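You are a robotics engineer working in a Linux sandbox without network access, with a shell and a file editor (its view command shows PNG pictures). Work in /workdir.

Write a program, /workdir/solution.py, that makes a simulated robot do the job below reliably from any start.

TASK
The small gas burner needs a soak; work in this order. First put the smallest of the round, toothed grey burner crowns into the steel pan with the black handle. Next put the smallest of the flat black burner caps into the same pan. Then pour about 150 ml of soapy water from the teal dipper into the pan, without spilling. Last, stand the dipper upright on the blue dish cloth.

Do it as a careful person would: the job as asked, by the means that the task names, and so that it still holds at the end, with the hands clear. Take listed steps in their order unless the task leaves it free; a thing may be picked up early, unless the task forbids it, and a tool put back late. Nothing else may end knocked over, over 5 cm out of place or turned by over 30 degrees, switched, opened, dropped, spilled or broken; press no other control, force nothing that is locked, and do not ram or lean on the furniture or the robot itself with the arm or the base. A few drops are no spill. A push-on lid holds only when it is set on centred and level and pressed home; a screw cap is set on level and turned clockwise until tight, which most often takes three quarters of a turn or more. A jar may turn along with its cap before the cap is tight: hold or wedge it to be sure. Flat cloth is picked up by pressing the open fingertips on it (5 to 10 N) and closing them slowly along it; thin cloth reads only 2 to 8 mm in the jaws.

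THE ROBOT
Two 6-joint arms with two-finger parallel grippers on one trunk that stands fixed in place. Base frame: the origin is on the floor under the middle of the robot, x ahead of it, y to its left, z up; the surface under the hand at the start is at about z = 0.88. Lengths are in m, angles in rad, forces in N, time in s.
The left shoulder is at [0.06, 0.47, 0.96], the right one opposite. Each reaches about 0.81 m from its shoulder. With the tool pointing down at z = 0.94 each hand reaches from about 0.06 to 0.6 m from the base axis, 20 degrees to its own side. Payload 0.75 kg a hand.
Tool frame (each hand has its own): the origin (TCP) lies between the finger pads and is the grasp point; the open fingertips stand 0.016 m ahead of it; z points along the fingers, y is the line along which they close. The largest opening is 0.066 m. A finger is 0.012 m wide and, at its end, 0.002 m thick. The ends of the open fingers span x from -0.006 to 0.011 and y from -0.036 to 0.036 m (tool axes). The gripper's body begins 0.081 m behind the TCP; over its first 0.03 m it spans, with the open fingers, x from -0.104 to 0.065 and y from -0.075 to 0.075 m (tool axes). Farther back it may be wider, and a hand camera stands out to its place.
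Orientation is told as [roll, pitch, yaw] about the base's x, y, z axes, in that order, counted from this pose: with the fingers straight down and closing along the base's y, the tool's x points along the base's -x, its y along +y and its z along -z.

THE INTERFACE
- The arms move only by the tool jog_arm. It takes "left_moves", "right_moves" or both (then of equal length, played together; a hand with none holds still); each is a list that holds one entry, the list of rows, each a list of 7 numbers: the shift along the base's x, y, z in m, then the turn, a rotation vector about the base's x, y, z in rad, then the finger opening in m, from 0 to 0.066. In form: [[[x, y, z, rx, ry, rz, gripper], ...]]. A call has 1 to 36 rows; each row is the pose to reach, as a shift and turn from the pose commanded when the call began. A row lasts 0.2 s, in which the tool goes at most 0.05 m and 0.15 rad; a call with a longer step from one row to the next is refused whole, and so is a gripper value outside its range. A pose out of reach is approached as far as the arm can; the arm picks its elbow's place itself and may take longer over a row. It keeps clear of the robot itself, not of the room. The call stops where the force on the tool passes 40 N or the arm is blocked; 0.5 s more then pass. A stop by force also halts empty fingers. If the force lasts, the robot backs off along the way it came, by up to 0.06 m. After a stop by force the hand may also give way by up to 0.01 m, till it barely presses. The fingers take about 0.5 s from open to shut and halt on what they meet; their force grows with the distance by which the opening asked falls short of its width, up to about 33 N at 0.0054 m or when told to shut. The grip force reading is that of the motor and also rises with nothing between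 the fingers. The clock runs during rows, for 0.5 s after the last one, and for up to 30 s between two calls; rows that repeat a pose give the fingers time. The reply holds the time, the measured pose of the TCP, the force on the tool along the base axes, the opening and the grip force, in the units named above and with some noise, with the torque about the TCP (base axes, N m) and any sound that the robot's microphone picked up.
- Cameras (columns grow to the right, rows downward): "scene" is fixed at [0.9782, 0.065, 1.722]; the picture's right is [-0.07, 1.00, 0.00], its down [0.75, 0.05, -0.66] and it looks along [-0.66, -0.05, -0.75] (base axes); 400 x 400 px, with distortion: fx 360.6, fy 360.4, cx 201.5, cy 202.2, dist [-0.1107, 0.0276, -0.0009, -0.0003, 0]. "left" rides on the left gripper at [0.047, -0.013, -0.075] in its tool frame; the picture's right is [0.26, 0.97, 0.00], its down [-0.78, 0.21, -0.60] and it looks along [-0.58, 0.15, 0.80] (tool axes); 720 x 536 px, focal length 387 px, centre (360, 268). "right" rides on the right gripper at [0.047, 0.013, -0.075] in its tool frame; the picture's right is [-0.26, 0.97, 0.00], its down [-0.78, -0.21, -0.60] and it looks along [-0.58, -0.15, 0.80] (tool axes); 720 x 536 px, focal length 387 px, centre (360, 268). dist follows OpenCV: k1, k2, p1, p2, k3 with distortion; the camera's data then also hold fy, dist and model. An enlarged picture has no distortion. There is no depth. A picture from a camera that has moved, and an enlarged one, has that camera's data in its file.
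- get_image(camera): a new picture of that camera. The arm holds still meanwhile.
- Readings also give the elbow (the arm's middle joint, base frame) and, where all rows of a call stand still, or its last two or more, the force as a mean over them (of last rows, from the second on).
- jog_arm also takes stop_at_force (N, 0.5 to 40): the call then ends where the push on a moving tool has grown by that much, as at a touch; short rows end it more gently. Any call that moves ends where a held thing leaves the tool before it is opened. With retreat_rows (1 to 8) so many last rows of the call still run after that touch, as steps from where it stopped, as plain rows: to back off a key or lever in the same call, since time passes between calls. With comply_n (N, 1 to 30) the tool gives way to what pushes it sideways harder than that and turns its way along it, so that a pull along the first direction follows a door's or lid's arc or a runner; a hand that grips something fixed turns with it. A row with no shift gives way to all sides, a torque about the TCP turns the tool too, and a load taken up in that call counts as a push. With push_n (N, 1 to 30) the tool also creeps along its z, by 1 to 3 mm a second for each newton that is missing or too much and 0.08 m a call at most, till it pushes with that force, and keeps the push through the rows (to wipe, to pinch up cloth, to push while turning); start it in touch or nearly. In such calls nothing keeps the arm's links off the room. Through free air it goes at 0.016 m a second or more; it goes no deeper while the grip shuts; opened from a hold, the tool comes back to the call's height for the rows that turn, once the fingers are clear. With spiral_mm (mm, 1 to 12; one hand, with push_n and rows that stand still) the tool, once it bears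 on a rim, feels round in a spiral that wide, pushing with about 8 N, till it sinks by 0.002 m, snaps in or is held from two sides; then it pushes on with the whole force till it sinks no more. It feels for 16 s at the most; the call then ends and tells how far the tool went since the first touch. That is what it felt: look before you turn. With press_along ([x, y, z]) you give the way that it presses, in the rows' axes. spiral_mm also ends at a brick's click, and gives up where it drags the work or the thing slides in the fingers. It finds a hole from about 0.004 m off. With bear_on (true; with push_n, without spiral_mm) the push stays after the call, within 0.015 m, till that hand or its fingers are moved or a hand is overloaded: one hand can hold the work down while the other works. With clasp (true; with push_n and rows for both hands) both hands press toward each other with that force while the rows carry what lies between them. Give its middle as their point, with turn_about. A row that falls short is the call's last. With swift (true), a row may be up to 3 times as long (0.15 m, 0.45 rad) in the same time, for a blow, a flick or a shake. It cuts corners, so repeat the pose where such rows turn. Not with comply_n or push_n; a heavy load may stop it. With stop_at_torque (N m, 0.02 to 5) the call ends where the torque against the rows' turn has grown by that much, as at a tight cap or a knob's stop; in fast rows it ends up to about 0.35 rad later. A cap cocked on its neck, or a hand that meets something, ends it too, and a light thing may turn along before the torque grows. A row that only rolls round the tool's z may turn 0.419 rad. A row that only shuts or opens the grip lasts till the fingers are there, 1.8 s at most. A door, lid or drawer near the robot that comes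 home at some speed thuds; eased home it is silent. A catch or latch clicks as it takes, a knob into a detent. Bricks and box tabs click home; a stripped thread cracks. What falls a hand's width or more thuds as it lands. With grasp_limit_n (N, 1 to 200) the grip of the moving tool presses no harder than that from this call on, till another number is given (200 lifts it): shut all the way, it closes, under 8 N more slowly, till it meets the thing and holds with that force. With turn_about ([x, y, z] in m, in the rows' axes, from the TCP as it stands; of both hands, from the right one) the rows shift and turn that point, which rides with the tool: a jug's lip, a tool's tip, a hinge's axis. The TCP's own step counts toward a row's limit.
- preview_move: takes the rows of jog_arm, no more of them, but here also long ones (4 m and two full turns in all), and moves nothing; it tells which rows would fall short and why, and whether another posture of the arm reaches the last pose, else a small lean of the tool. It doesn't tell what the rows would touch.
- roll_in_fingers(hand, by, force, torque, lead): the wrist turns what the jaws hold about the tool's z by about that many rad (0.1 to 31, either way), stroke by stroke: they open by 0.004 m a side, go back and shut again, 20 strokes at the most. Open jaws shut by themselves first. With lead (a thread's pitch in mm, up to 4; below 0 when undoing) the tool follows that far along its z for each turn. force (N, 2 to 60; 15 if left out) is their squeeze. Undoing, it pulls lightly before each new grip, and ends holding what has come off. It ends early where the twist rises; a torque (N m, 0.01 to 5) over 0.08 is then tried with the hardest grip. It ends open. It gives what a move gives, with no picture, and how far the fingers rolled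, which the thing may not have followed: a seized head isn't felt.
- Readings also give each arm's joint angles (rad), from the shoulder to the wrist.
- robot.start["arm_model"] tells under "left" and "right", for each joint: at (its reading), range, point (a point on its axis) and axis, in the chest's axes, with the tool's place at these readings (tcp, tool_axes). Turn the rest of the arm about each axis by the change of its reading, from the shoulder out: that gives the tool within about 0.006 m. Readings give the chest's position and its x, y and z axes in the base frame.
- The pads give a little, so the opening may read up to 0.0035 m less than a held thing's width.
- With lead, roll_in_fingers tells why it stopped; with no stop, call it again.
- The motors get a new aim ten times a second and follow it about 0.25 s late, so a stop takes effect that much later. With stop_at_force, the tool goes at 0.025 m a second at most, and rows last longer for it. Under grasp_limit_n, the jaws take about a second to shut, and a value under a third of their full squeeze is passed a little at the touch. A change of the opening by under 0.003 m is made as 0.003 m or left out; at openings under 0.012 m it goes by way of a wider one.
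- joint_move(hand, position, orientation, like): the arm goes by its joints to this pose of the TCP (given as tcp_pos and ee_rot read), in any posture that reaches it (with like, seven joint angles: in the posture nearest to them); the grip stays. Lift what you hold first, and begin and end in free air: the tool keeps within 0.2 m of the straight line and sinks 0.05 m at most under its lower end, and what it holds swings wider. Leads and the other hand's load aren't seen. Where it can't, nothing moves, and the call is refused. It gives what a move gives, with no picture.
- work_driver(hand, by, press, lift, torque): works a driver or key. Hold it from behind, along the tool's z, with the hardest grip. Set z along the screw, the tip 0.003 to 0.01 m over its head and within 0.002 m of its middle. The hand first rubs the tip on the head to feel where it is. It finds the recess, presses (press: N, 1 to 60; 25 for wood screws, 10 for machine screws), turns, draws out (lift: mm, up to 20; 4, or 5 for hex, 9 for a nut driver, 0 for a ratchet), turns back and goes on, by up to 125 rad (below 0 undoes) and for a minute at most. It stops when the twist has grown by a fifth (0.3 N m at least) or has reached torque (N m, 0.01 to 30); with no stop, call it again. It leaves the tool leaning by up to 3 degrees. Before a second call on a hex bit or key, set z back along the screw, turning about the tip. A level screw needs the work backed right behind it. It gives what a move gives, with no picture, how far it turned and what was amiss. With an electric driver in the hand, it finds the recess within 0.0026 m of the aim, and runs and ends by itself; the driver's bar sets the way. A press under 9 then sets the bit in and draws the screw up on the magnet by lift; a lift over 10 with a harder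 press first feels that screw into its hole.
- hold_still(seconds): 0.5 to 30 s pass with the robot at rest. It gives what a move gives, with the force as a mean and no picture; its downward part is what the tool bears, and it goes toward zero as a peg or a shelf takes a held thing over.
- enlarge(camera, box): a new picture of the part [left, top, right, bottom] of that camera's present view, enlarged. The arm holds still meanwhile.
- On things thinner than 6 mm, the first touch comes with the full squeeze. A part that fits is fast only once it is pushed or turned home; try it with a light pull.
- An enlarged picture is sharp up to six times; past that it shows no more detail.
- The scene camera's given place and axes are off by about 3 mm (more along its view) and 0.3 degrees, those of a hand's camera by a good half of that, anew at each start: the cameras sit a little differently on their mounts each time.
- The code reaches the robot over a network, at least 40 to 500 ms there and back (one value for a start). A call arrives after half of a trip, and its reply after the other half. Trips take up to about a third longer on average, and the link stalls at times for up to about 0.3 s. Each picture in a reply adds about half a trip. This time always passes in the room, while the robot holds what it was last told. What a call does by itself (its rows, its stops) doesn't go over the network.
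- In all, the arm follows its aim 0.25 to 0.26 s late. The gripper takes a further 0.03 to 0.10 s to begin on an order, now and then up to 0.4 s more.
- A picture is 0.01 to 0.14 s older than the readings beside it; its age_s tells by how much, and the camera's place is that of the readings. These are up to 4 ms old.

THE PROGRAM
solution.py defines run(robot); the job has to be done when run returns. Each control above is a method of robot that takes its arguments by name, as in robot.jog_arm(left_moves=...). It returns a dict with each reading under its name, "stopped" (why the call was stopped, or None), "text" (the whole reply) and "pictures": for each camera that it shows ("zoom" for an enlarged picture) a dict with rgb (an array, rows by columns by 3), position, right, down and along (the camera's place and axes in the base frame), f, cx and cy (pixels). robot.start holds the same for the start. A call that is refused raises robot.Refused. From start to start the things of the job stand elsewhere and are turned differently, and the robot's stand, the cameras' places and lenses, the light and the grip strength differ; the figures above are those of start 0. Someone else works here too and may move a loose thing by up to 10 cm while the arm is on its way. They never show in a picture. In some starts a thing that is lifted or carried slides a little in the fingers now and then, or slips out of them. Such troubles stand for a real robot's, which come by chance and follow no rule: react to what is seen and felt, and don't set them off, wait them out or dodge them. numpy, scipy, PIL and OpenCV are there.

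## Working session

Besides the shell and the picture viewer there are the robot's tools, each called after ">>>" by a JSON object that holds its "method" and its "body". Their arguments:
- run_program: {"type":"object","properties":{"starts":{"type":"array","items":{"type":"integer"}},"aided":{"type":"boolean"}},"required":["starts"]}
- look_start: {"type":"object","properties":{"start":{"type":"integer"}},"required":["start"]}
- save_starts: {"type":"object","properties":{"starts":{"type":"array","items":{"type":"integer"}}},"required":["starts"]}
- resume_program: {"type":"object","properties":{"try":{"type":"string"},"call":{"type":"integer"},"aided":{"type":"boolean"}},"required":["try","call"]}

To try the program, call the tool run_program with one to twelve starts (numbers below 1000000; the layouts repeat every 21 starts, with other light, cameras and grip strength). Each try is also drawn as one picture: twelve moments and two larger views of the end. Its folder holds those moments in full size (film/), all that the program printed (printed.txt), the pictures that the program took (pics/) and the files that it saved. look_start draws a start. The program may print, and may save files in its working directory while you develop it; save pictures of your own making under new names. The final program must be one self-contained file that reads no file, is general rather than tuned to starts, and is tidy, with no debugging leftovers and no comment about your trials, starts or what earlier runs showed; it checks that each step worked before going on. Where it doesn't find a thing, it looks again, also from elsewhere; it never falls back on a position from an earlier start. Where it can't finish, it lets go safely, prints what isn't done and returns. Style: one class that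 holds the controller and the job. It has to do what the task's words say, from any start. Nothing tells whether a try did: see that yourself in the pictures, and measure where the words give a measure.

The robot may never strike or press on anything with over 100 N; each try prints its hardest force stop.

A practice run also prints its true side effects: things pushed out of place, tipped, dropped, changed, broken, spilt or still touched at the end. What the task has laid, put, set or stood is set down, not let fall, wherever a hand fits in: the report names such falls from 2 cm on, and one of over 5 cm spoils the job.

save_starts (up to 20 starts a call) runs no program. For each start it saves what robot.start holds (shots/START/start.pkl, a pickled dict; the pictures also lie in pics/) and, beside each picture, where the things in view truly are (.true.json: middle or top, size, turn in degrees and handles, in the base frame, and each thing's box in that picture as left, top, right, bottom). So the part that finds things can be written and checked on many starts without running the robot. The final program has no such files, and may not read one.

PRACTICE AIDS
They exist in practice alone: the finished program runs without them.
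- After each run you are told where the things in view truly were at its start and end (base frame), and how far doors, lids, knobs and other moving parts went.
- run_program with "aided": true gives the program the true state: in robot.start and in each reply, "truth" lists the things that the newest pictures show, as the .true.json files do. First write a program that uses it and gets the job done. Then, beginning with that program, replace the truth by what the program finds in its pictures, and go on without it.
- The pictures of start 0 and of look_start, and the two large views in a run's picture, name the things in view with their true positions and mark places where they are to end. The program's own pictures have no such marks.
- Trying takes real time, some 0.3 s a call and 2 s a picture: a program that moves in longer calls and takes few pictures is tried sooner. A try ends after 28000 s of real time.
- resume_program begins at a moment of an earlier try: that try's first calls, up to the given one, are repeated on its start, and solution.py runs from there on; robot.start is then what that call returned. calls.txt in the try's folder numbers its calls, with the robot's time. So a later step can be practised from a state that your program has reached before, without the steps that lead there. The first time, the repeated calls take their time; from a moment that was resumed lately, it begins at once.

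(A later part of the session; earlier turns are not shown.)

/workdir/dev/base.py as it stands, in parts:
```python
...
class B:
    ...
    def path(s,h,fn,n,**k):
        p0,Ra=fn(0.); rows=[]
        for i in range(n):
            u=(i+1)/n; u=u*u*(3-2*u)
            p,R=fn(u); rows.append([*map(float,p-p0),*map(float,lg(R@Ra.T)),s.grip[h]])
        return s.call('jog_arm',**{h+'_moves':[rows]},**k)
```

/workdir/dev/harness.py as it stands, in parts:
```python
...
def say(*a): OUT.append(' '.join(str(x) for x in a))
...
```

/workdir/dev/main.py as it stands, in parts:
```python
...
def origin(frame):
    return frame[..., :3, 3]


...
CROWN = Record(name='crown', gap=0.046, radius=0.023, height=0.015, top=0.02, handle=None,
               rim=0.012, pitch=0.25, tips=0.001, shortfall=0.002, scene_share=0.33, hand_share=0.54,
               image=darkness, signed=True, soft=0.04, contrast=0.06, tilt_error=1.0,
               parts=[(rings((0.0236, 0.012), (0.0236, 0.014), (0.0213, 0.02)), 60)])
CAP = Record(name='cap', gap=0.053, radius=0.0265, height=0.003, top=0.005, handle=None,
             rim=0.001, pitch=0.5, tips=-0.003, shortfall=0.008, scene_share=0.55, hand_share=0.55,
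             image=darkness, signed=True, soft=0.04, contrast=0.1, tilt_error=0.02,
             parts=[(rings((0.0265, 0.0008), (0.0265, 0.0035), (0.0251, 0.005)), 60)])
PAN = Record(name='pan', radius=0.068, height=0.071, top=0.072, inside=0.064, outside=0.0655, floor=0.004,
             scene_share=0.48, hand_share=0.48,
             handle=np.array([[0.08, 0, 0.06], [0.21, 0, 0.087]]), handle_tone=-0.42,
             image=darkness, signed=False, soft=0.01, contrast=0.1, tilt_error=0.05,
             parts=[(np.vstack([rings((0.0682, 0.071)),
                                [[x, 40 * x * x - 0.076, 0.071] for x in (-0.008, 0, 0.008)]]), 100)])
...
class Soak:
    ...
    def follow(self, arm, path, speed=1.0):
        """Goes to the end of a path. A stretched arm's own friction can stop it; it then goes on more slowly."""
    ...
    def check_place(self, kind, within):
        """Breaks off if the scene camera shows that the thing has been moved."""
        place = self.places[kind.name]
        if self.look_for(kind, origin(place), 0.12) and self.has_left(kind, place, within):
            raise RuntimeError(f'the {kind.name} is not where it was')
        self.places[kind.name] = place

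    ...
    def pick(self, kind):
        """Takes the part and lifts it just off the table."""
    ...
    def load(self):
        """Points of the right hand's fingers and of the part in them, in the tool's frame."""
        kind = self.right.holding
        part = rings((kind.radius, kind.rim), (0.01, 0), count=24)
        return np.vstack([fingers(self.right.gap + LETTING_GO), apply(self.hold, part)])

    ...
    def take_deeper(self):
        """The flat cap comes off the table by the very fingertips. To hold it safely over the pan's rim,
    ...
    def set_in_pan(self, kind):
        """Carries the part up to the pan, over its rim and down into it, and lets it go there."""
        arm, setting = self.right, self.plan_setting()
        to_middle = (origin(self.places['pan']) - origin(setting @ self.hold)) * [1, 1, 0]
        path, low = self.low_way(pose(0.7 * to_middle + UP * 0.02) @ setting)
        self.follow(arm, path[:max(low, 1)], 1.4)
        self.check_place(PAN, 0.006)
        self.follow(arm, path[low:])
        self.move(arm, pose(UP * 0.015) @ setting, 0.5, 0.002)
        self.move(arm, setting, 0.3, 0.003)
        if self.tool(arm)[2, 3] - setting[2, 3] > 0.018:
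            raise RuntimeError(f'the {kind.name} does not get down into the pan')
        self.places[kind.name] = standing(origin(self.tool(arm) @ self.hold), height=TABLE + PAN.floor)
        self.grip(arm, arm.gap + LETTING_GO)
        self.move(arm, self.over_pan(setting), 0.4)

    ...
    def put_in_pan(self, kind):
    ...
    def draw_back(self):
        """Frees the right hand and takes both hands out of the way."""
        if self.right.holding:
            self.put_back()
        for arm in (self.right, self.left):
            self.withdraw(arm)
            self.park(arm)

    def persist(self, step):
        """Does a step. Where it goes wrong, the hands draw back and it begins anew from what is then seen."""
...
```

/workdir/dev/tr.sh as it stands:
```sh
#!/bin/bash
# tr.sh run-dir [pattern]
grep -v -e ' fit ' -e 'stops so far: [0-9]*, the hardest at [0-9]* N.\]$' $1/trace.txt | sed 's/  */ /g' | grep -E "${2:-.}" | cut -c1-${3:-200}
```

```bash
cd /workdir/dev; for k in 62 228 243; do echo == $k; ./tr.sh ../runs/054_start$k 'take_deeper|plan_prop|plan_setting|grip|move|follow|check_place|lies_in' 210 | awk '/plan_prop/{f=1} f'; done
```

```text
== 62
 [70-69 t154 c0.0] plan_propping() -> [..] 
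 [70-71 t167] follow at [ 0.3814 -0.2082 0.9314] miss [-1.5 0.7 1.6] q3 2.09 gap 0.0526
 [72-72 t167 c0.2] check_place(pan, 0.006) -> None 
 [73-73 t171] follow at [ 0.3879 -0.1764 0.9195] miss [1.1 0.7 1.8] q3 2.03 gap 0.0526
 [74-74 t172] follow at [ 0.3866 -0.1776 0.9163] miss [-0.1 -0.4 -1.4] q3 2.03 gap 0.0526
 [73-74 t172 c0.0] move(right, <[ 0.3867 -0.1771 0.9177] y-97 l41.2>, 0.4, 0.002) -> None miss [-0.1 -0.4 -1.4] [-0.2 -0.2 0.3] F [0.2, 0.9, 4.6] m 0.97
 [75-75 t174] follow at [ 0.3886 -0.17 0.9159] miss [ 0.9 -0.8 1.2] q3 2.01 gap 0.0526
 [76-76 t176] follow at [ 0.3889 -0.1692 0.9152] miss [ 1.2 -0.1 0.4] q3 2.02 gap 0.0526
 [75-76 t176 c0.0] move(right, <[ 0.3877 -0.1692 0.9147] y-97 l41.2>, 0.3, 0.0015) -> None miss [ 1.2 -0.1 0.4] [ 0.1 0.1 -0.4] F [3.1, -1.8, 7.8] m 0.95
 [77-77 t178 c0.0] grip(right, 0.0586) -> None gap 0.0586 F [-0.3, -0.4, 5.2] z 0.9134
 [78-78 t180 c0.0] move(right, <[ 0.3883 -0.1623 0.9086] y-97 l41.2>, 0.3, 0.002) -> None miss [ 0.7 -0.5 1.6] [-0.1 0.1 -0.1] F [-11.0, -6.5, 2.0] m 0.93
 [79-79 t182 c0.0] grip(right, 0) -> None gap 0.0526 F [-4.6, -3.7, 2.6] z 0.9099
 [80-80 t185] follow at [ 0.3817 -0.2092 0.9283] miss [-1.2 -0.3 -1.4] q3 2.08 gap 0.0526
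 [80-80 t185 c0.0] move(right, <[ 0.3829 -0.2089 0.9297] y-97 l41.2>, 0.6) -> None miss [-1.2 -0.3 -1.4] [-0.3 0.4 -0.2] F [12.9, 6.3, -5.4] m 0.94
 [70-80 t185 c0.3] take_deeper() -> None 
 [81-80 t185 c0.6] plan_setting() -> <[ 0.4073 -0.0614 0.9147] y64 l21.5> 
 [81-82 t199] follow at [ 0.3806 -0.2076 0.9392] miss [-1.1 1.7 2.4] q3 2.06 gap 0.0525
 [83-83 t199 c0.2] check_place(pan, 0.006) -> None 
 [84-84 t206] follow at [ 0.3985 -0.0795 0.9343] miss [-0. -0.5 -0.4] q3 1.55 gap 0.0525
 [85-85 t208] follow at [ 0.4084 -0.0618 0.9302] miss [ 1.1 -0.4 0.5] q3 1.46 gap 0.0525
 [85-85 t208 c0.0] move(right, <[ 0.4073 -0.0614 0.9297] y64 l21.5>, 0.5, 0.002) -> None miss [ 1.1 -0.4 0.5] [-0. -0.3 -0.4] F [-12.3, -12.6, -2.0] m 0.19
 [86-86 t210] follow at [ 0.4072 -0.0608 0.9148] miss [-0. 0.6 0.1] q3 1.49 gap 0.0525
 [86-86 t210 c0.0] move(right, <[ 0.4073 -0.0614 0.9147] y64 l21.5>, 0.3, 0.003) -> None miss [-0. 0.6 0.1] [-0.1 -0. 0.4] F [2.5, 1.0, 5.7] m 0.22
 [87-87 t212 c0.0] grip(right, 0.0585) -> None gap 0.0586 F [-2.2, -4.0, 3.1] z 0.9136
 [88-88 t217 c0.0] move(right, <[ 0.3875 -0.084 1.0147] y64 l21.5>, 0.4) -> None miss [ 1.3 -1.4 -0.6] [ 0.1 -0.1 -0.4] F [1.5, 1.4, -8.5] m 0.17
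 [89-89 t219 c0.0] grip(right, 0.066) -> None gap 0.0659 F [1.2, 2.2, -6.3] z 1.0151
 [89-93 t232 c0.4] lies_in_pan(cap) -> True err [ 2.2 -6.3 0. ] yaw 0.0 true rel [ 5.9 24.6 4. ] tilt 23 pan [ 0.4021 -0.0776 0.88 ]
== 228
 [83-82 t151 c0.0] plan_propping() -> [..] 
 [83-84 t162] follow at [ 0.4335 -0.1365 0.9333] miss [1.6 0.7 2.8] q3 1.75 gap 0.0527
 [85-85 t162 c0.2] check_place(pan, 0.006) -> None 
 [86-86 t165] follow at [ 0.4357 -0.1063 0.9196] miss [ 0.7 -1. 1.1] q3 1.70 gap 0.0527
 [86-86 t165 c0.0] move(right, <[ 0.435 -0.1053 0.9185] y-96 l41.1>, 0.4, 0.002) -> None miss [ 0.7 -1. 1.1] [ 0.3 -0. -0.5] F [-8.8, -6.4, 1.7] m 0.74
 [87-87 t166] follow at [ 0.4347 -0.0978 0.915 ] miss [-1.1 -0.5 -0.5] q3 1.67 gap 0.0527
 [87-87 t166 c0.0] move(right, <[ 0.4358 -0.0973 0.9155] y-96 l41.1>, 0.3, 0.0015) -> None miss [-1.1 -0.5 -0.5] [-0.2 0. 0. ] F [-13.6, -10.3, 0.6] m 0.72
 [88-88 t169 c0.0] grip(right, 0.0587) -> None gap 0.0586 F [1.5, 0.7, 0.3] z 0.9154
 [89-89 t171 c0.0] move(right, <[ 0.4336 -0.0895 0.9086] y-96 l41.1>, 0.3, 0.002) -> None miss [-1.6 0.1 -0.4] [-0.2 0.3 0.1] F [-12.9, -8.7, 0.8] m 0.70
 [90-90 t172 c0.0] grip(right, 0) -> None gap 0.0521 F [-8.4, -6.5, 2.6] z 0.9093
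 [91-91 t175] follow at [ 0.4327 -0.1377 0.9291] miss [ 0.8 -0.6 -1.4] q3 1.76 gap 0.0521
 [91-91 t175 c0.0] move(right, <[ 0.4319 -0.1371 0.9305] y-96 l41.1>, 0.6) -> None miss [ 0.8 -0.6 -1.4] [-0.4 -0.2 0.1] F [13.9, 8.3, -3.7] m 0.81
 [83-91 t175 c0.3] take_deeper() -> None 
 [92-91 t175 c0.6] plan_setting() -> <[0.4687 0.0038 0.9087] y35 l21.5> 
 [92-92 t180] follow at [ 0.4331 -0.138 0.9397] miss [ 0.5 -0.3 1.5] q3 1.74 gap 0.0521
 [93-93 t180 c0.2] check_place(pan, 0.006) -> None 
 [94-94 t186] follow at [ 0.4497 -0.0069 0.927 ] miss [-0.7 2.1 -1.7] q3 1.03 gap 0.0521
 [95-95 t188] follow at [0.4676 0.0011 0.9243] miss [-1.1 -2.8 0.6] q3 0.87 gap 0.0521
 [96-96 t190] follow at [0.4692 0.0048 0.9238] miss [0.5 1. 0.1] q3 0.84 gap 0.0521
 [95-96 t190 c0.0] move(right, <[0.4687 0.0038 0.9237] y35 l21.5>, 0.5, 0.002) -> None miss [0.5 1. 0.1] [ 0. 0.2 -0.1] F [-18.0, -23.1, -4.3] m 0.15
 [97-97 t191] follow at [0.4656 0.0081 0.9091] miss [-3.1 4.3 0.4] q3 0.89 gap 0.0521
 [98-98 t193] follow at [0.4701 0.0023 0.9087] miss [ 1.4 -1.5 -0. ] q3 0.90 gap 0.0521
 [97-98 t193 c0.0] move(right, <[0.4687 0.0038 0.9087] y35 l21.5>, 0.3, 0.003) -> None miss [ 1.4 -1.5 -0. ] [ 0.1 -0.1 0.2] F [11.3, 17.8, -3.7] m 0.14
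 [99-99 t194 c0.0] grip(right, 0.0581) -> None gap 0.0581 F [16.7, 21.3, -2.2] z 0.9085
 [100-100 t199 c0.0] move(right, <[ 0.4494 -0.0192 1.0087] y35 l21.5>, 0.4) -> None miss [ 0.3 -0.6 -2. ] [-0.2 -0. 0.2] F [2.7, 2.9, -6.9] m 0.12
 [101-101 t201 c0.0] grip(right, 0.066) -> None gap 0.0659 F [-1.4, -3.1, -7.5] z 1.0099
 [101-105 t214 c0.5] lies_in_pan(cap) -> True err [-2.4 13.4 2. ] yaw 0.0 true rel [29.8 18.5 2. ] tilt 21 pan [ 0.4532 -0.0255 0.88 ]
== 243
 [87-86 t159 c0.0] plan_propping() -> [..] 
 [87-88 t170] follow at [ 0.4413 -0.2239 0.9281] miss [-1.7 -5.1 -3.9] q3 1.69 gap 0.0526
 [89-89 t170 c0.2] check_place(pan, 0.006) -> None 
 [90-90 t173] follow at [ 0.4356 -0.1886 0.9226] miss [ 0.4 -0.9 2.7] q3 1.65 gap 0.0526
 [91-91 t175] follow at [ 0.4362 -0.1879 0.9204] miss [ 1.1 -0.1 0.4] q3 1.64 gap 0.0526
 [90-91 t175 c0.0] move(right, <[ 0.4352 -0.1877 0.9199] y-76 l41.0>, 0.4, 0.002) -> None miss [ 1.1 -0.1 0.4] [ 0.2 0. -0. ] F [-10.8, -3.8, 1.1] m 0.71
 [92-92 t176] follow at [ 0.4342 -0.1788 0.9182] miss [1. 1.2 1.3] q3 1.64 gap 0.0526
 [93-93 t178] follow at [ 0.4329 -0.179 0.9178] miss [-0.3 0.9 0.8] q3 1.64 gap 0.0526
 [92-93 t178 c0.0] move(right, <[ 0.4332 -0.18 0.9169] y-76 l41.0>, 0.3, 0.0015) -> None miss [-0.3 0.9 0.8] [ 0.2 -0.1 0.1] F [1.2, 1.9, 7.2] m 0.71
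 [94-94 t180 c0.0] grip(right, 0.0586) -> None gap 0.0587 F [1.5, 0.9, 0.6] z 0.9180
 [95-96 t184 c0.0] move(right, <[ 0.4298 -0.1694 0.9086] y-76 l41.0>, 0.3, 0.002) -> None miss [0.4 1.4 0.1] [-0.2 -0.2 -0. ] F [-13.4, -6.2, 1.5] m 0.69
 [97-97 t186 c0.0] grip(right, 0) -> None gap 0.0498 F [-10.0, -4.6, 1.3] z 0.9096
 [98-98 t188] follow at [ 0.4415 -0.2179 0.9281] miss [-1.5 0.9 -3.9] q3 1.65 gap 0.0498
 [98-98 t188 c0.0] move(right, <[ 0.443 -0.2187 0.9319] y-76 l41.0>, 0.6) -> None miss [-1.5 0.9 -3.9] [ 0.2 0.6 -0. ] F [3.9, 1.8, -9.3] m 0.73
 [87-98 t188 c0.3] take_deeper() -> None 
 [99-98 t188 c0.6] plan_setting() -> <[ 0.4088 -0.0652 0.9087] y92 l21.5> 
 [99-100 t201] follow at [ 0.4393 -0.2164 0.922 ] miss [ -2.1 1.6 -12.1] q3 1.74 gap 0.0503
 [101-101 t201 c0.2] check_place(pan, 0.006) -> None 
 [102-102 t206] follow at [ 0.4134 -0.0923 0.9298] miss [ 3.9 -4.8 1. ] q3 1.42 gap 0.0503
 [103-103 t208] follow at [ 0.4075 -0.0647 0.9225] miss [-1.3 0.5 -1.2] q3 1.35 gap 0.0503
 [103-103 t208 c0.0] move(right, <[ 0.4088 -0.0652 0.9237] y92 l21.5>, 0.5, 0.002) -> None miss [-1.3 0.5 -1.2] [ 0.1 0.1 -0.2] F [-13.1, -13.4, -1.6] m 0.61
 [104-104 t210] follow at [ 0.4077 -0.0643 0.9095] miss [-1.1 0.9 0.8] q3 1.37 gap 0.0503
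 [104-104 t210 c0.0] move(right, <[ 0.4088 -0.0652 0.9087] y92 l21.5>, 0.3, 0.003) -> None miss [-1.1 0.9 0.8] [ 0.2 -0.1 0.4] F [-8.2, -7.7, 3.9] m 0.60
 [105-105 t212 c0.0] grip(right, 0.0563) -> None gap 0.0563 F [4.2, 3.2, 1.3] z 0.9101
 [106-106 t216 c0.0] move(right, <[ 0.3883 -0.0871 1.0087] y92 l21.5>, 0.4) -> None miss [ 1.6 -1.9 -1.8] [-0.7 -0.4 -0.7] F [1.7, 2.2, -7.1] m 0.73
 [107-107 t218 c0.0] grip(right, 0.066) -> None gap 0.066 F [0.3, 1.5, -7.2] z 1.0100
 [107-111 t229 c0.4] lies_in_pan(cap) -> True err [-0. -9.8 2. ] yaw 0.0 true rel [-3.6 34.5 2. ] tilt 18 pan [ 0.4126 -0.0855 0.88 ]
```

```bash
cd /workdir/dev; cat off.py | head -30; cat > capd.py <<'EOF'
from off import *
import sys
from scipy.spatial.transform import Rotation as R
TD=np.diag([-1.,1,-1])
for d in sorted(sum([glob.glob(f'/workdir/runs/{p}*') for p in sys.argv[1:]],[])):
    L=pickle.load(open(d+'/log.pkl','rb')); row=[]; on=False; first=None; pan0=None
    for n,(name,k,o) in enumerate(L):
        T={t['name']:t for t in o.get('truth',[])}
        if name!='jog_arm' or 'right_moves' not in k: continue
        g=o['right_finger_gap']; t=T.get('small burner cap')
        held=.0485<g<.054 and k['right_moves'][0][-1][6]==0
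        if (held or on) and t:
            Rm=R.from_euler('xyz',o['right_ee_rot']).as_matrix()@TD
            c=Rm.T@(np.array(t['centre'])-o['right_tcp_pos'])*1e3
            if first is None or not on: first=c
            p=T.get('milk pan'); 
            if p and pan0 is None: pan0=np.array(p['handles'][0]),p['yaw']
            pm=f" pan {np.linalg.norm(np.array(p['handles'][0])-pan0[0])*1e3:.0f}/{p['yaw']-pan0[1]:.0f}" if p else ''
            row.append(f"  {n}: gap {g*1e3:.1f} tilt {t.get('tilt',0):.0f} h {(t['centre'][2]-.88)*1e3:.0f} in tool {(c-first).round(1)}{pm}")
        on=held or on and .054<g<.06
    print(d.split('/')[-1]); print('\n'.join(row))
EOF
python capd.py 054
```

```text
from dbg import *
import main as M
from main import *
class Fake:
    Refused=KeyError
    def __init__(s,st): s.start=st
    def joint_move(s,**k): raise KeyError
def soak(k):
    st,T=shot(k); s=Soak(Fake(st))
    for n in ('pan','dipper'): s.places[n]=standing(*T[n])
    return s,T
054_start228
  81: gap 52.7 tilt 0 h 2 in tool [0. 0. 0.] pan 0/0
  82: gap 52.7 tilt 0 h 17 in tool [-0.1 -0.7 -0.2] pan 0/0
  83: gap 52.7 tilt 40 h 35 in tool [-6.5 -1.  -0.6] pan 0/0
  84: gap 52.7 tilt 71 h 44 in tool [-7.1 -8.  -4.1] pan 0/0
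  86: gap 52.7 tilt 71 h 30 in tool [-7.8 -8.4 -3.9] pan 0/0
  87: gap 52.7 tilt 70 h 26 in tool [-7.8 -8.1 -4.2] pan 1/1
  88: gap 58.6 tilt 70 h 26 in tool [-7.2 -8.1 -4.3] pan 1/1
  89: gap 58.6 tilt 70 h 26 in tool [ -4.8 -10.9 -13.8] pan 1/1
  90: gap 52.1 tilt 70 h 26 in tool [ -4.9  -8.6 -13.7] pan 1/1
  91: gap 52.1 tilt 70 h 46 in tool [ -4.5  -8.4 -14.2] pan 1/1
  92: gap 52.1 tilt 54 h 56 in tool [  2.1  -8.9 -13.7] pan 1/1
  94: gap 52.1 tilt 8 h 44 in tool [  0.2  -6.4 -12.2] pan 1/1
  95: gap 52.1 tilt 8 h 42 in tool [ -0.6  -6.9 -12.6] pan 1/1
  96: gap 52.1 tilt 8 h 42 in tool [  0.1  -7.1 -13.2] pan 2/1
  97: gap 52.1 tilt 8 h 26 in tool [ -0.4  -6.4 -12.6] pan 3/1
  98: gap 52.1 tilt 8 h 26 in tool [  0.1  -6.2 -13. ] pan 5/1
  99: gap 58.1 tilt 21 h 17 in tool [ 4.7 -6.  -1.2] pan 14/-1
  100: gap 58.3 tilt 21 h 17 in tool [ -1.9 -16.5 100.4] pan 14/-1
  101: gap 65.9 tilt 21 h 17 in tool [ -3.  -16.5 104.1] pan 14/-1
054_start237
  73: gap 52.5 tilt 0 h 2 in tool [0. 0. 0.] pan 0/0
  74: gap 52.5 tilt 1 h 19 in tool [ 1.1  0.3 -0.7] pan 0/0
  75: gap 52.5 tilt 70 h 46 in tool [ 4.6 -7.5 -5.4] pan 0/0
  77: gap 52.5 tilt 70 h 29 in tool [ 3.9 -7.3 -5.6] pan 0/0
  78: gap 52.5 tilt 70 h 26 in tool [ 4.3 -7.2 -6. ] pan 1/0
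  79: gap 58.7 tilt 70 h 26 in tool [ 4.5 -7.2 -5.5] pan 1/0
  80: gap 58.7 tilt 70 h 26 in tool [  5.6  -8.  -16.2] pan 1/0
  81: gap 51.5 tilt 70 h 26 in tool [  6.5  -7.2 -16.8] pan 1/0
  82: gap 51.5 tilt 69 h 48 in tool [  6.   -6.7 -17.2] pan 1/0
  83: gap 51.5 tilt 53 h 57 in tool [ 13.   -7.4 -17.2] pan 1/0
  85: gap 51.5 tilt 2 h 52 in tool [ 13.  -10.5 -17.2] pan 1/0
  86: gap 51.5 tilt 2 h 46 in tool [ 11.9  -9.8 -16.8] pan 1/0
  87: gap 51.5 tilt 2 h 45 in tool [ 12.1 -10.5 -17. ] pan 1/0
  88: gap 51.5 tilt 2 h 45 in tool [ 12.5  -9.5 -17. ] pan 1/0
  89: gap 51.5 tilt 2 h 32 in tool [ 12.8 -10.6 -17.5] pan 1/0
  90: gap 57.5 tilt 20 h 16 in tool [ 10.1 -10.   -1.9] pan 1/1
  91: gap 57.5 tilt 20 h 16 in tool [-12.5 -21.  100.6] pan 1/1
  92: gap 65.5 tilt 20 h 16 in tool [-12.2 -21.1 102. ] pan 1/1
054_start243
  85: gap 52.6 tilt 0 h 3 in tool [0. 0. 0.] pan 0/0
  86: gap 52.6 tilt 1 h 17 in tool [-1.  -0.3  0.1] pan 0/0
  87: gap 52.6 tilt 36 h 37 in tool [-0.3  0.3  0. ] pan 0/0
  88: gap 52.6 tilt 66 h 34 in tool [-0.   2.9  0.9] pan 0/0
  90: gap 52.6 tilt 70 h 30 in tool [-0.2  3.2  0.7] pan 0/0
  91: gap 52.6 tilt 70 h 27 in tool [0.2 2.5 1.2] pan 0/0
  92: gap 52.6 tilt 64 h 25 in tool [-0.3  3.1  1.3] pan 0/0
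  93: gap 52.6 tilt 64 h 25 in tool [0.  2.6 1.2] pan 0/0
  94: gap 58.7 tilt 64 h 25 in tool [0.4 2.7 1.3] pan 0/0
  95: gap 58.7 tilt 63 h 25 in tool [ -1.3  -0.5 -13.4] pan 0/0
  96: gap 58.7 tilt 63 h 25 in tool [  2.8   2.3 -14. ] pan 0/0
  97: gap 49.8 tilt 63 h 25 in tool [  2.5   2.4 -13.3] pan 0/0
  98: gap 49.8 tilt 64 h 44 in tool [  2.7   2.8 -13.2] pan 0/0
  99: gap 50.3 tilt 42 h 69 in tool [  3.9  -1.  -12.1] pan 0/0
  100: gap 50.3 tilt 29 h 38 in tool [  1.    0.5 -11.8] pan 0/0
  102: gap 50.3 tilt 3 h 46 in tool [  0.5   0.7 -12.4] pan 0/0
  103: gap 50.3 tilt 3 h 39 in tool [  0.3   0.4 -12.4] pan 0/0
  104: gap 50.3 tilt 3 h 26 in tool [  0.7   0.7 -12.3] pan 0/0
  105: gap 56.3 tilt 18 h 16 in tool [ 3.4  0.7 -0.4] pan 6/4
  106: gap 56.3 tilt 18 h 16 in tool [-9.6 16.4 98.5] pan 6/4
  107: gap 66.0 tilt 18 h 16 in tool [-10.9  16.3 100.9] pan 6/4
054_start247
  73: gap 52.8 tilt 0 h 2 in tool [0. 0. 0.] pan 0/0
  74: gap 52.6 tilt 1 h 19 in tool [-0.   0.7  0.2] pan 0/0
  75: gap 0.0 tilt 0 h 2 in tool [26.2 -9.9 54.7] pan 0/0
  121: gap 52.6 tilt 0 h 2 in tool [0. 0. 0.] pan 0/0
  122: gap 52.6 tilt 0 h 22 in tool [-0.   0.7 -0.2] pan 0/0
  123: gap 52.6 tilt 70 h 45 in tool [ 6.7 12.5 13.4] pan 0/0
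  125: gap 52.6 tilt 70 h 31 in tool [ 6.1 13.1 13.3] pan 0/0
  126: gap 52.6 tilt 70 h 29 in tool [ 6.1 12.6 13.5] pan 0/0
  127: gap 52.6 tilt 70 h 26 in tool [ 6.2 13.1 12.9] pan 0/0
  128: gap 52.6 tilt 70 h 26 in tool [ 6.4 13.6 12.9] pan 1/1
  129: gap 52.6 tilt 69 h 26 in tool [ 5.9 13.8 13. ] pan 0/1
  130: gap 58.5 tilt 64 h 25 in tool [ 6.7 13.   8.7] pan 0/1
  131: gap 58.5 tilt 64 h 25 in tool [ 9.8 15.6  2.1] pan 0/1
  132: gap 51.3 tilt 64 h 25 in tool [10.4 13.6  1.1] pan 0/1
  133: gap 51.3 tilt 63 h 44 in tool [10.  13.   0.8] pan 0/1
  134: gap 50.8 tilt 39 h 64 in tool [10.  -2.3  0.1] pan 0/1
  135: gap 50.8 tilt 31 h 49 in tool [-4.2  4.1  0.3] pan 0/1
  137: gap 50.8 tilt 6 h 51 in tool [ 6.3  0.3 -3.1] pan 0/1
  138: gap 50.8 tilt 7 h 44 in tool [ 6.4  0.5 -3. ] pan 0/1
  139: gap 50.8 tilt 9 h 26 in tool [ 6.4  0.4 -4.1] pan 0/1
  140: gap 50.8 tilt 9 h 32 in tool [ 5.9  0.1 -3.5] pan 0/1
  141: gap 50.8 tilt 9 h 25 in tool [ 6.6  0.5 -3.7] pan 0/1
  142: gap 56.8 tilt 22 h 17 in tool [10.7  1.4  3.4] pan 1/2
  143: gap 56.8 tilt 22 h 17 in tool [ -7.8  15.4 114.8] pan 1/2
  144: gap 65.8 tilt 22 h 17 in tool [-10.1  15.6 119.3] pan 1/2
054_start58
  74: gap 52.5 tilt 0 h 2 in tool [0. 0. 0.] pan 0/0
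  75: gap 52.5 tilt 1 h 18 in tool [-0.1  0.3 -0.7] pan 0/0
  76: gap 52.5 tilt 71 h 45 in tool [ 3.8 15.4  7.5] pan 0/0
  78: gap 52.5 tilt 70 h 28 in tool [ 4.5 14.7  7.8] pan 0/0
  79: gap 52.5 tilt 70 h 27 in tool [ 4.3 15.4  7.8] pan 0/0
  80: gap 52.5 tilt 70 h 26 in tool [ 3.8 15.7  7.7] pan 0/0
  81: gap 52.5 tilt 69 h 26 in tool [ 4.5 15.6  7.2] pan 0/0
  82: gap 52.5 tilt 68 h 26 in tool [ 3.5 15.5  7.6] pan 0/0
  83: gap 58.8 tilt 68 h 26 in tool [-1.3 14.7  5.5] pan 0/0
  84: gap 58.8 tilt 68 h 26 in tool [ 4.4 13.5 -3.7] pan 0/0
  85: gap 58.8 tilt 68 h 26 in tool [ 1.4 15.  -4.8] pan 0/0
  86: gap 58.8 tilt 68 h 26 in tool [ 1.5 15.  -5. ] pan 0/0
  87: gap 50.3 tilt 67 h 26 in tool [ 4.  15.9 -5.7] pan 0/0
  88: gap 50.3 tilt 67 h 49 in tool [ 3.7 15.1 -6.4] pan 0/0
  89: gap 50.3 tilt 47 h 56 in tool [12.1  4.1 -6.5] pan 0/0
  90: gap 50.3 tilt 15 h 35 in tool [ 1.5 -5.5 -5.7] pan 0/0
  92: gap 50.3 tilt 2 h 46 in tool [ 2.1  2.7 -1.5] pan 0/0
  93: gap 50.3 tilt 2 h 40 in tool [ 2.4  2.3 -1. ] pan 0/0
  94: gap 50.3 tilt 7 h 25 in tool [ 3.   1.8 -2.2] pan 0/0
  95: gap 54.8 tilt 20 h 16 in tool [7.9 2.4 6.3] pan 1/0
  96: gap 54.8 tilt 20 h 16 in tool [-23.3  28.1 109.1] pan 1/0
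  97: gap 65.9 tilt 20 h 16 in tool [-24.1  27.8 110.8] pan 1/0
054_start62
  68: gap 52.6 tilt 0 h 2 in tool [0. 0. 0.] pan 0/0
  69: gap 52.6 tilt 1 h 22 in tool [-0.1  0.8 -0.2] pan 0/0
  70: gap 52.6 tilt 41 h 35 in tool [19.8  5.2  0.6] pan 0/0
  71: gap 52.6 tilt 69 h 42 in tool [19.6 33.1  2.6] pan 0/0
  73: gap 52.6 tilt 69 h 30 in tool [18.8 32.9  2.4] pan 0/0
  74: gap 52.6 tilt 69 h 27 in tool [18.3 33.3  3. ] pan 0/0
  75: gap 52.6 tilt 72 h 26 in tool [19.1 33.9  2.7] pan 1/0
  76: gap 52.6 tilt 73 h 26 in tool [18.7 33.2  2.9] pan 2/0
  77: gap 58.6 tilt 73 h 26 in tool [17.9 30.7  1.2] pan 2/0
  78: gap 58.6 tilt 73 h 26 in tool [18.4 33.3 -5.5] pan 2/0
  79: gap 52.6 tilt 73 h 26 in tool [18.3 33.  -5.9] pan 2/0
  80: gap 52.6 tilt 73 h 45 in tool [19.6 31.2 -5.9] pan 2/-1
  81: gap 52.6 tilt 34 h 52 in tool [19.  -7.2 -5.9] pan 2/-1
  82: gap 52.5 tilt 37 h 55 in tool [-13.5  14.3  -4.9] pan 2/-1
  84: gap 52.5 tilt 9 h 45 in tool [ 2.9 10.2 -7.7] pan 2/-1
  85: gap 52.5 tilt 9 h 41 in tool [ 3.  10.6 -8. ] pan 2/-1
  86: gap 52.5 tilt 9 h 26 in tool [ 2.8 10.1 -7.8] pan 2/-1
  87: gap 58.6 tilt 23 h 18 in tool [ 1.8  7.6 -1.3] pan 1/-1
  88: gap 58.6 tilt 23 h 18 in tool [-13.4  32.3 100.9] pan 1/-1
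  89: gap 65.9 tilt 23 h 18 in tool [-14.7  33.9 101.5] pan 1/-1
```

```bash
cd /workdir/dev; python - <<'EOF'
s=open('main.py').read()
old="""        self.follow(arm, path[:max(low, 1)], 1.4)
        self.check_place(PAN, 0.006)
"""
new="""        self.follow(arm, path[:max(low, 1)], 1.4)
        if kind is CAP and abs(arm.gap - arm.first_gap) > 0.001:
            raise RuntimeError('the cap has slid in the hand')
        self.check_place(PAN, 0.006)
"""
assert s.count(old)==1
open('main.py','w').write(s.replace(old,new))
EOF
cat > exp11.py <<'EOF'

def experiment(s):
    s.find_cloth=lambda:None
    for step in (s.survey,lambda:s.put_in_pan(CROWN)): s.persist(step)
    if origin(s.places['pan'])[0]<0.41:
        def once():
            s.pick(CAP); s.take_deeper(); say('FORCED PUT BACK'); s.draw_back()
        s.persist(once)
    s.persist(lambda:s.put_in_pan(CAP))
EOF
cat main.py harness.py exp11.py > ../solution.py
```

```text
(no output)
```

>>> {"method": "run_program", "body": {"starts": [233,207,109,208,215,200,204,216,219,234,241,235], "aided": true}}

```text
start 233: the program ran to its end; ended at 468 s after 203 calls; force stops 0; side effects: none; picture: runs/055_start233/film.png
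truly, at the start (base frame, m): small burner crown middle [0.28, -0.223, 0.89], turned -93.0 degrees; milk pan middle [0.515, -0.064, 0.929], turned 0.0 degrees; small burner cap middle [0.443, -0.236, 0.882], turned 179.0 degrees; water dipper middle [0.322, 0.261, 0.925], turned 97.0 degrees; dish cloth middle [0.628, 0.113, 0.881], its own corners [[0.521, 0.209, 0.881], [0.529, 0.013, 0.881], [0.728, 0.02, 0.881], [0.72, 0.217, 0.881]], 100% lying open
truly, at the end (base frame, m): small burner crown middle [0.449, -0.041, 0.897], turned 109.0 degrees; milk pan middle [0.521, -0.05, 0.929], turned -4.0 degrees; small burner cap middle [0.459, -0.009, 0.897], turned -38.0 degrees; water dipper middle [0.322, 0.261, 0.925], turned 97.0 degrees; dish cloth middle [0.628, 0.113, 0.881], its own corners [[0.521, 0.209, 0.881], [0.529, 0.013, 0.881], [0.728, 0.02, 0.881], [0.72, 0.217, 0.881]], 100% lying open; wok burner crown middle [0.672, -0.253, 0.891], turned -90.0 degrees; soap bar middle [0.659, -0.357, 0.893], turned -36.0 degrees; scouring sponge middle [0.774, -0.224, 0.89]; top drawer middle [0.467, 0.375, 0.756], slid to 0.0 (shut 0.0, open 0.475)
truly, parts that move: top drawer slides from 0 (shut) to 475 (open) mm: 0 at the start, 0 to 0 on the way, 0 at the end
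Trying again: the pan is not where it was.
Trying again: the fingers missed the cap.
Trying again: the cap slipped out of the hand.

start 207: the program ran to its end; ended at 237 s after 112 calls; force stops 0; side effects: none; picture: runs/055_start207/film.png
truly, at the start (base frame, m): small burner crown middle [0.363, -0.237, 0.89], turned 178.0 degrees; milk pan middle [0.515, -0.014, 0.929], turned 0.0 degrees; small burner cap middle [0.439, -0.207, 0.882], turned 169.0 degrees; water dipper middle [0.335, 0.309, 0.925], turned 54.0 degrees; dish cloth middle [0.628, 0.163, 0.881], its own corners [[0.521, 0.259, 0.881], [0.529, 0.063, 0.881], [0.728, 0.07, 0.881], [0.72, 0.267, 0.881]], 100% lying open
truly, at the end (base frame, m): small burner crown middle [0.439, -0.01, 0.897], turned 38.0 degrees; milk pan middle [0.517, -0.013, 0.929], turned 1.0 degrees; small burner cap middle [0.467, 0.005, 0.897], turned 55.0 degrees; water dipper middle [0.335, 0.309, 0.925], turned 54.0 degrees; dish cloth middle [0.628, 0.163, 0.881], its own corners [[0.521, 0.259, 0.881], [0.529, 0.063, 0.881], [0.728, 0.07, 0.881], [0.72, 0.267, 0.881]], 100% lying open; wok burner crown middle [0.672, -0.203, 0.891], turned -90.0 degrees; soap bar middle [0.659, -0.307, 0.893], turned -36.0 degrees; scouring sponge middle [0.774, -0.174, 0.89]; top drawer middle [0.467, 0.425, 0.756], slid to 0.0 (shut 0.0, open 0.475)
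truly, parts that move: top drawer slides from 0 (shut) to 475 (open) mm: 0 at the start, 0 to 0 on the way, 0 at the end
Trying again: the crown is not where it was.

start 109: the program ran to its end; ended at 197 s after 96 calls; force stops 0; side effects: none; picture: runs/055_start109/film.png
truly, at the start (base frame, m): small burner crown middle [0.473, -0.207, 0.89], turned -62.0 degrees; milk pan middle [0.353, -0.044, 0.929], turned -170.0 degrees; small burner cap middle [0.4, -0.295, 0.882], turned 19.0 degrees; water dipper middle [0.362, 0.16, 0.925], turned -177.0 degrees; dish cloth middle [0.628, 0.113, 0.881], its own corners [[0.521, 0.21, 0.881], [0.529, 0.013, 0.881], [0.728, 0.02, 0.881], [0.72, 0.217, 0.881]], 100% lying open; washing up bowl middle [0.685, 0.505, 0.955], turned 0.0 degrees; top drawer middle [0.467, 0.375, 0.756], slid to 0.0 (shut 0.0, open 0.475)
truly, at the end (base frame, m): small burner crown middle [0.431, -0.03, 0.897], turned 168.0 degrees; milk pan middle [0.353, -0.043, 0.929], turned -169.0 degrees; small burner cap middle [0.441, 0.0, 0.897], turned -72.0 degrees; water dipper middle [0.362, 0.16, 0.925], turned -177.0 degrees; dish cloth middle [0.628, 0.113, 0.881], its own corners [[0.521, 0.21, 0.881], [0.529, 0.013, 0.881], [0.728, 0.02, 0.881], [0.72, 0.217, 0.881]], 100% lying open; wok burner crown middle [0.672, -0.253, 0.891], turned -90.0 degrees; soap bar middle [0.659, -0.357, 0.893], turned -36.0 degrees; top drawer middle [0.467, 0.375, 0.756], slid to 0.0 (shut 0.0, open 0.475)
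truly, parts that move: top drawer slides from 0 (shut) to 475 (open) mm: 0 at the start, 0 to 0 on the way, 0 at the end; cleaning cupboard door turns from 0 (shut) to 108 (open) degrees: 0 at the start, 0 to 0 on the way, 0 at the end

start 208: the program ran to its end; ended at 203 s after 96 calls; force stops 0; side effects: none; picture: runs/055_start208/film.png
truly, at the start (base frame, m): small burner crown middle [0.375, -0.166, 0.89], turned -5.0 degrees; milk pan middle [0.515, -0.014, 0.929], turned 0.0 degrees; small burner cap middle [0.491, -0.159, 0.882], turned 55.0 degrees; water dipper middle [0.341, 0.243, 0.925], turned -105.0 degrees; dish cloth middle [0.628, 0.163, 0.881], its own corners [[0.521, 0.259, 0.881], [0.529, 0.063, 0.881], [0.728, 0.07, 0.881], [0.72, 0.267, 0.881]], 100% lying open
truly, at the end (base frame, m): small burner crown middle [0.438, -0.009, 0.897], turned -85.0 degrees; milk pan middle [0.514, -0.014, 0.929], turned -1.0 degrees; small burner cap middle [0.467, -0.003, 0.897], turned -42.0 degrees; water dipper middle [0.341, 0.243, 0.925], turned -105.0 degrees; dish cloth middle [0.628, 0.163, 0.881], its own corners [[0.521, 0.259, 0.881], [0.529, 0.063, 0.881], [0.728, 0.07, 0.881], [0.72, 0.267, 0.881]], 100% lying open; wok burner crown middle [0.672, -0.203, 0.891], turned -90.0 degrees; soap bar middle [0.659, -0.307, 0.893], turned -36.0 degrees; top drawer middle [0.467, 0.425, 0.756], slid to 0.0 (shut 0.0, open 0.475); scouring sponge middle [0.774, -0.174, 0.89]
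truly, parts that move: top drawer slides from 0 (shut) to 475 (open) mm: 0 at the start, 0 to 0 on the way, 0 at the end

start 215: the program ran to its end; ended at 196 s after 92 calls; force stops 0; side effects: none; picture: runs/055_start215/film.png
truly, at the start (base frame, m): small burner crown middle [0.282, -0.1, 0.89], turned 178.0 degrees; milk pan middle [0.515, -0.063, 0.929], turned 0.0 degrees; small burner cap middle [0.402, -0.304, 0.882], turned -47.0 degrees; water dipper middle [0.316, 0.274, 0.925], turned 77.0 degrees; dish cloth middle [0.628, 0.113, 0.881], its own corners [[0.521, 0.21, 0.881], [0.529, 0.013, 0.881], [0.728, 0.02, 0.881], [0.72, 0.217, 0.881]], 100% lying open; washing up bowl middle [0.685, 0.505, 0.955], turned 0.0 degrees
truly, at the end (base frame, m): small burner crown middle [0.438, -0.06, 0.897], turned -74.0 degrees; milk pan middle [0.515, -0.063, 0.929], turned 0.0 degrees; small burner cap middle [0.468, -0.045, 0.896], turned 179.0 degrees; water dipper middle [0.316, 0.274, 0.925], turned 77.0 degrees; dish cloth middle [0.628, 0.113, 0.881], its own corners [[0.521, 0.21, 0.881], [0.529, 0.013, 0.881], [0.728, 0.02, 0.881], [0.72, 0.217, 0.881]], 100% lying open; wok burner crown middle [0.672, -0.253, 0.891], turned -90.0 degrees; soap bar middle [0.659, -0.357, 0.893], turned -36.0 degrees; scouring sponge middle [0.774, -0.224, 0.89]

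start 200: the program ran to its end; ended at 490 s after 201 calls; force stops 0; side effects: none; picture: runs/055_start200/film.png
truly, at the start (base frame, m): small burner crown middle [0.36, -0.315, 0.89], turned -149.0 degrees; milk pan middle [0.515, -0.063, 0.929], turned 0.0 degrees; small burner cap middle [0.48, -0.354, 0.882], turned 19.0 degrees; water dipper middle [0.34, 0.224, 0.925], turned -123.0 degrees; dish cloth middle [0.628, 0.113, 0.881], its own corners [[0.521, 0.21, 0.881], [0.529, 0.013, 0.881], [0.728, 0.02, 0.881], [0.72, 0.217, 0.881]], 100% lying open; washing up bowl middle [0.685, 0.505, 0.955], turned 0.0 degrees
truly, at the end (base frame, m): small burner crown middle [0.435, -0.052, 0.897], turned 28.0 degrees; milk pan middle [0.513, -0.06, 0.929], turned -4.0 degrees; small burner cap middle [0.469, -0.035, 0.895], turned 161.0 degrees; water dipper middle [0.34, 0.224, 0.925], turned -123.0 degrees; dish cloth middle [0.628, 0.113, 0.881], its own corners [[0.521, 0.21, 0.881], [0.529, 0.013, 0.881], [0.728, 0.02, 0.881], [0.72, 0.217, 0.881]], 100% lying open; wok burner crown middle [0.672, -0.253, 0.891], turned -90.0 degrees; soap bar middle [0.665, -0.354, 0.893], turned -41.0 degrees; scouring sponge middle [0.774, -0.224, 0.89]
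Trying again: the cap has slid in the hand.
Trying again: the cap is not where it was.
Trying again: the fingers missed the cap.
Trying again: the cap slipped out of the hand.

start 204: the program ran to its end; ended at 228 s after 103 calls; force stops 0; side effects: none; picture: runs/055_start204/film.png
truly, at the start (base frame, m): small burner crown middle [0.31, -0.102, 0.89], turned -139.0 degrees; milk pan middle [0.515, 0.036, 0.929], turned 0.0 degrees; small burner cap middle [0.396, -0.192, 0.882], turned 18.0 degrees; water dipper middle [0.361, 0.264, 0.925], turned 174.0 degrees; dish cloth middle [0.628, 0.213, 0.881], its own corners [[0.521, 0.309, 0.881], [0.529, 0.113, 0.881], [0.728, 0.12, 0.881], [0.72, 0.317, 0.881]], 100% lying open
truly, at the end (base frame, m): small burner crown middle [0.448, 0.046, 0.897], turned -40.0 degrees; milk pan middle [0.513, 0.04, 0.929], turned 0.0 degrees; small burner cap middle [0.439, 0.078, 0.896], turned -66.0 degrees; water dipper middle [0.361, 0.264, 0.925], turned 174.0 degrees; dish cloth middle [0.628, 0.213, 0.881], its own corners [[0.521, 0.309, 0.881], [0.529, 0.113, 0.881], [0.728, 0.12, 0.881], [0.72, 0.317, 0.881]], 100% lying open; wok burner crown middle [0.672, -0.153, 0.891], turned -90.0 degrees; soap bar middle [0.659, -0.257, 0.893], turned -36.0 degrees; top drawer middle [0.467, 0.475, 0.756], slid to 0.0 (shut 0.0, open 0.475); scouring sponge middle [0.774, -0.124, 0.89]
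truly, parts that move: top drawer slides from 0 (shut) to 475 (open) mm: 0 at the start, 0 to 0 on the way, 0 at the end

start 216: the program ran to its end; ended at 219 s after 107 calls; force stops 0; side effects: none; picture: runs/055_start216/film.png
truly, at the start (base frame, m): small burner crown middle [0.343, -0.082, 0.89], turned -143.0 degrees; milk pan middle [0.515, 0.037, 0.929], turned 0.0 degrees; small burner cap middle [0.479, -0.231, 0.882], turned 126.0 degrees; water dipper middle [0.347, 0.298, 0.925], turned -11.0 degrees; dish cloth middle [0.628, 0.213, 0.881], its own corners [[0.521, 0.31, 0.881], [0.529, 0.113, 0.881], [0.728, 0.12, 0.881], [0.72, 0.317, 0.881]], 100% lying open; wok burner ring middle [0.615, -0.428, 0.883], turned -90.0 degrees
truly, at the end (base frame, m): small burner crown middle [0.452, 0.046, 0.897], turned -116.0 degrees; milk pan middle [0.515, 0.039, 0.929], turned 0.0 degrees; small burner cap middle [0.44, 0.078, 0.896], turned 70.0 degrees; water dipper middle [0.347, 0.298, 0.925], turned -11.0 degrees; dish cloth middle [0.628, 0.213, 0.881], its own corners [[0.521, 0.31, 0.881], [0.529, 0.113, 0.881], [0.728, 0.12, 0.881], [0.72, 0.317, 0.881]], 100% lying open; wok burner crown middle [0.672, -0.153, 0.891], turned -90.0 degrees; top drawer middle [0.467, 0.475, 0.756], slid to 0.0 (shut 0.0, open 0.475); soap bar middle [0.659, -0.257, 0.893], turned -36.0 degrees
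truly, parts that move: top drawer slides from 0 (shut) to 475 (open) mm: 0 at the start, 0 to 0 on the way, 0 at the end; cleaning cupboard door turns from 0 (shut) to 108 (open) degrees: 0 at the start, 0 to 0 on the way, 0 at the end

start 219: the program ran to its end; ended at 209 s after 98 calls; force stops 0; side effects: none; picture: runs/055_start219/film.png
truly, at the start (base frame, m): small burner crown middle [0.306, -0.136, 0.89], turned 51.0 degrees; milk pan middle [0.515, -0.064, 0.929], turned 0.0 degrees; small burner cap middle [0.442, -0.204, 0.882], turned 135.0 degrees; water dipper middle [0.352, 0.172, 0.925], turned 173.0 degrees; dish cloth middle [0.628, 0.113, 0.881], its own corners [[0.521, 0.209, 0.881], [0.529, 0.013, 0.881], [0.728, 0.02, 0.881], [0.72, 0.217, 0.881]], 100% lying open; washing up bowl middle [0.685, 0.505, 0.955], turned 0.0 degrees
truly, at the end (base frame, m): small burner crown middle [0.437, -0.057, 0.897], turned 127.0 degrees; milk pan middle [0.515, -0.062, 0.929], turned -2.0 degrees; small burner cap middle [0.455, -0.032, 0.897], turned 69.0 degrees; water dipper middle [0.352, 0.172, 0.925], turned 173.0 degrees; dish cloth middle [0.628, 0.113, 0.881], its own corners [[0.521, 0.209, 0.881], [0.529, 0.013, 0.881], [0.728, 0.02, 0.881], [0.72, 0.217, 0.881]], 100% lying open; wok burner crown middle [0.672, -0.253, 0.891], turned -90.0 degrees; soap bar middle [0.659, -0.357, 0.893], turned -36.0 degrees; scouring sponge middle [0.774, -0.224, 0.89]
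truly, parts that move: top drawer slides from 0 (shut) to 475 (open) mm: 0 at the start, 0 to 0 on the way, 0 at the end

start 234: the program ran to its end; ended at 203 s after 96 calls; force stops 0; side effects: none; picture: runs/055_start234/film.png
truly, at the start (base frame, m): small burner crown middle [0.26, -0.129, 0.89], turned -133.0 degrees; milk pan middle [0.515, -0.064, 0.929], turned 0.0 degrees; small burner cap middle [0.392, -0.267, 0.882], turned -164.0 degrees; water dipper middle [0.322, 0.182, 0.925], turned -99.0 degrees; dish cloth middle [0.628, 0.113, 0.881], its own corners [[0.521, 0.209, 0.881], [0.529, 0.013, 0.881], [0.728, 0.02, 0.881], [0.72, 0.217, 0.881]], 100% lying open
truly, at the end (base frame, m): small burner crown middle [0.445, -0.06, 0.897], turned -15.0 degrees; milk pan middle [0.514, -0.063, 0.929], turned 0.0 degrees; small burner cap middle [0.445, -0.028, 0.897], turned 105.0 degrees; water dipper middle [0.322, 0.182, 0.925], turned -99.0 degrees; dish cloth middle [0.628, 0.113, 0.881], its own corners [[0.521, 0.209, 0.881], [0.529, 0.013, 0.881], [0.728, 0.02, 0.881], [0.72, 0.217, 0.881]], 100% lying open; wok burner crown middle [0.672, -0.253, 0.891], turned -90.0 degrees; soap bar middle [0.659, -0.357, 0.893], turned -36.0 degrees; top drawer middle [0.467, 0.375, 0.756], slid to 0.0 (shut 0.0, open 0.475); scouring sponge middle [0.774, -0.224, 0.89]
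truly, parts that move: top drawer slides from 0 (shut) to 475 (open) mm: 0 at the start, 0 to 0 on the way, 0 at the end

start 241: the program ran to its end; ended at 189 s after 92 calls; force stops 0; side effects: none; picture: runs/055_start241/film.png
truly, at the start (base frame, m): small burner crown middle [0.321, -0.123, 0.89], turned -122.0 degrees; milk pan middle [0.515, -0.063, 0.929], turned 0.0 degrees; small burner cap middle [0.334, -0.273, 0.882], turned -5.0 degrees; water dipper middle [0.333, 0.126, 0.925], turned 180.0 degrees; dish cloth middle [0.628, 0.113, 0.881], its own corners [[0.521, 0.21, 0.881], [0.529, 0.013, 0.881], [0.728, 0.02, 0.881], [0.72, 0.217, 0.881]], 100% lying open
truly, at the end (base frame, m): small burner crown middle [0.437, -0.065, 0.897], turned -84.0 degrees; milk pan middle [0.515, -0.063, 0.929], turned -1.0 degrees; small burner cap middle [0.471, -0.058, 0.896], turned 163.0 degrees; water dipper middle [0.333, 0.126, 0.925], turned 180.0 degrees; dish cloth middle [0.628, 0.113, 0.881], its own corners [[0.521, 0.21, 0.881], [0.529, 0.013, 0.881], [0.728, 0.02, 0.881], [0.72, 0.217, 0.881]], 100% lying open; wok burner crown middle [0.672, -0.253, 0.891], turned -90.0 degrees; soap bar middle [0.659, -0.357, 0.893], turned -36.0 degrees; scouring sponge middle [0.774, -0.224, 0.89]; top drawer middle [0.467, 0.375, 0.756], slid to 0.0 (shut 0.0, open 0.475)
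truly, parts that move: top drawer slides from 0 (shut) to 475 (open) mm: 0 at the start, 0 to 0 on the way, 0 at the end

start 235: the program ran to its end; ended at 474 s after 199 calls; force stops 0; side effects: none; picture: runs/055_start235/film.png
truly, at the start (base frame, m): small burner crown middle [0.473, -0.207, 0.89], turned -62.0 degrees; milk pan middle [0.353, -0.044, 0.929], turned -170.0 degrees; small burner cap middle [0.4, -0.295, 0.882], turned 19.0 degrees; water dipper middle [0.362, 0.16, 0.925], turned -177.0 degrees; dish cloth middle [0.628, 0.113, 0.881], its own corners [[0.521, 0.209, 0.881], [0.529, 0.013, 0.881], [0.728, 0.02, 0.881], [0.72, 0.217, 0.881]], 100% lying open; washing up bowl middle [0.685, 0.505, 0.955], turned 0.0 degrees; top drawer middle [0.467, 0.375, 0.756], slid to 0.0 (shut 0.0, open 0.475)
truly, at the end (base frame, m): small burner crown middle [0.432, -0.024, 0.897], turned -159.0 degrees; milk pan middle [0.359, -0.042, 0.929], turned -167.0 degrees; small burner cap middle [0.459, -0.035, 0.897], turned 133.0 degrees; water dipper middle [0.362, 0.16, 0.925], turned -177.0 degrees; dish cloth middle [0.628, 0.113, 0.881], its own corners [[0.521, 0.209, 0.881], [0.529, 0.013, 0.881], [0.728, 0.02, 0.881], [0.72, 0.217, 0.881]], 100% lying open; wok burner crown middle [0.672, -0.253, 0.891], turned -90.0 degrees; soap bar middle [0.659, -0.357, 0.893], turned -36.0 degrees; top drawer middle [0.467, 0.375, 0.756], slid to 0.0 (shut 0.0, open 0.475)
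truly, parts that move: top drawer slides from 0 (shut) to 475 (open) mm: 0 at the start, 0 to 0 on the way, 0 at the end; cleaning cupboard door turns from 0 (shut) to 108 (open) degrees: 0 at the start, 0 to 0 on the way, 0 at the end
Trying again: the cap slipped out of the hand.
Trying again: the cap slipped out of the hand.
Trying again: the cap slipped out of the hand.
```

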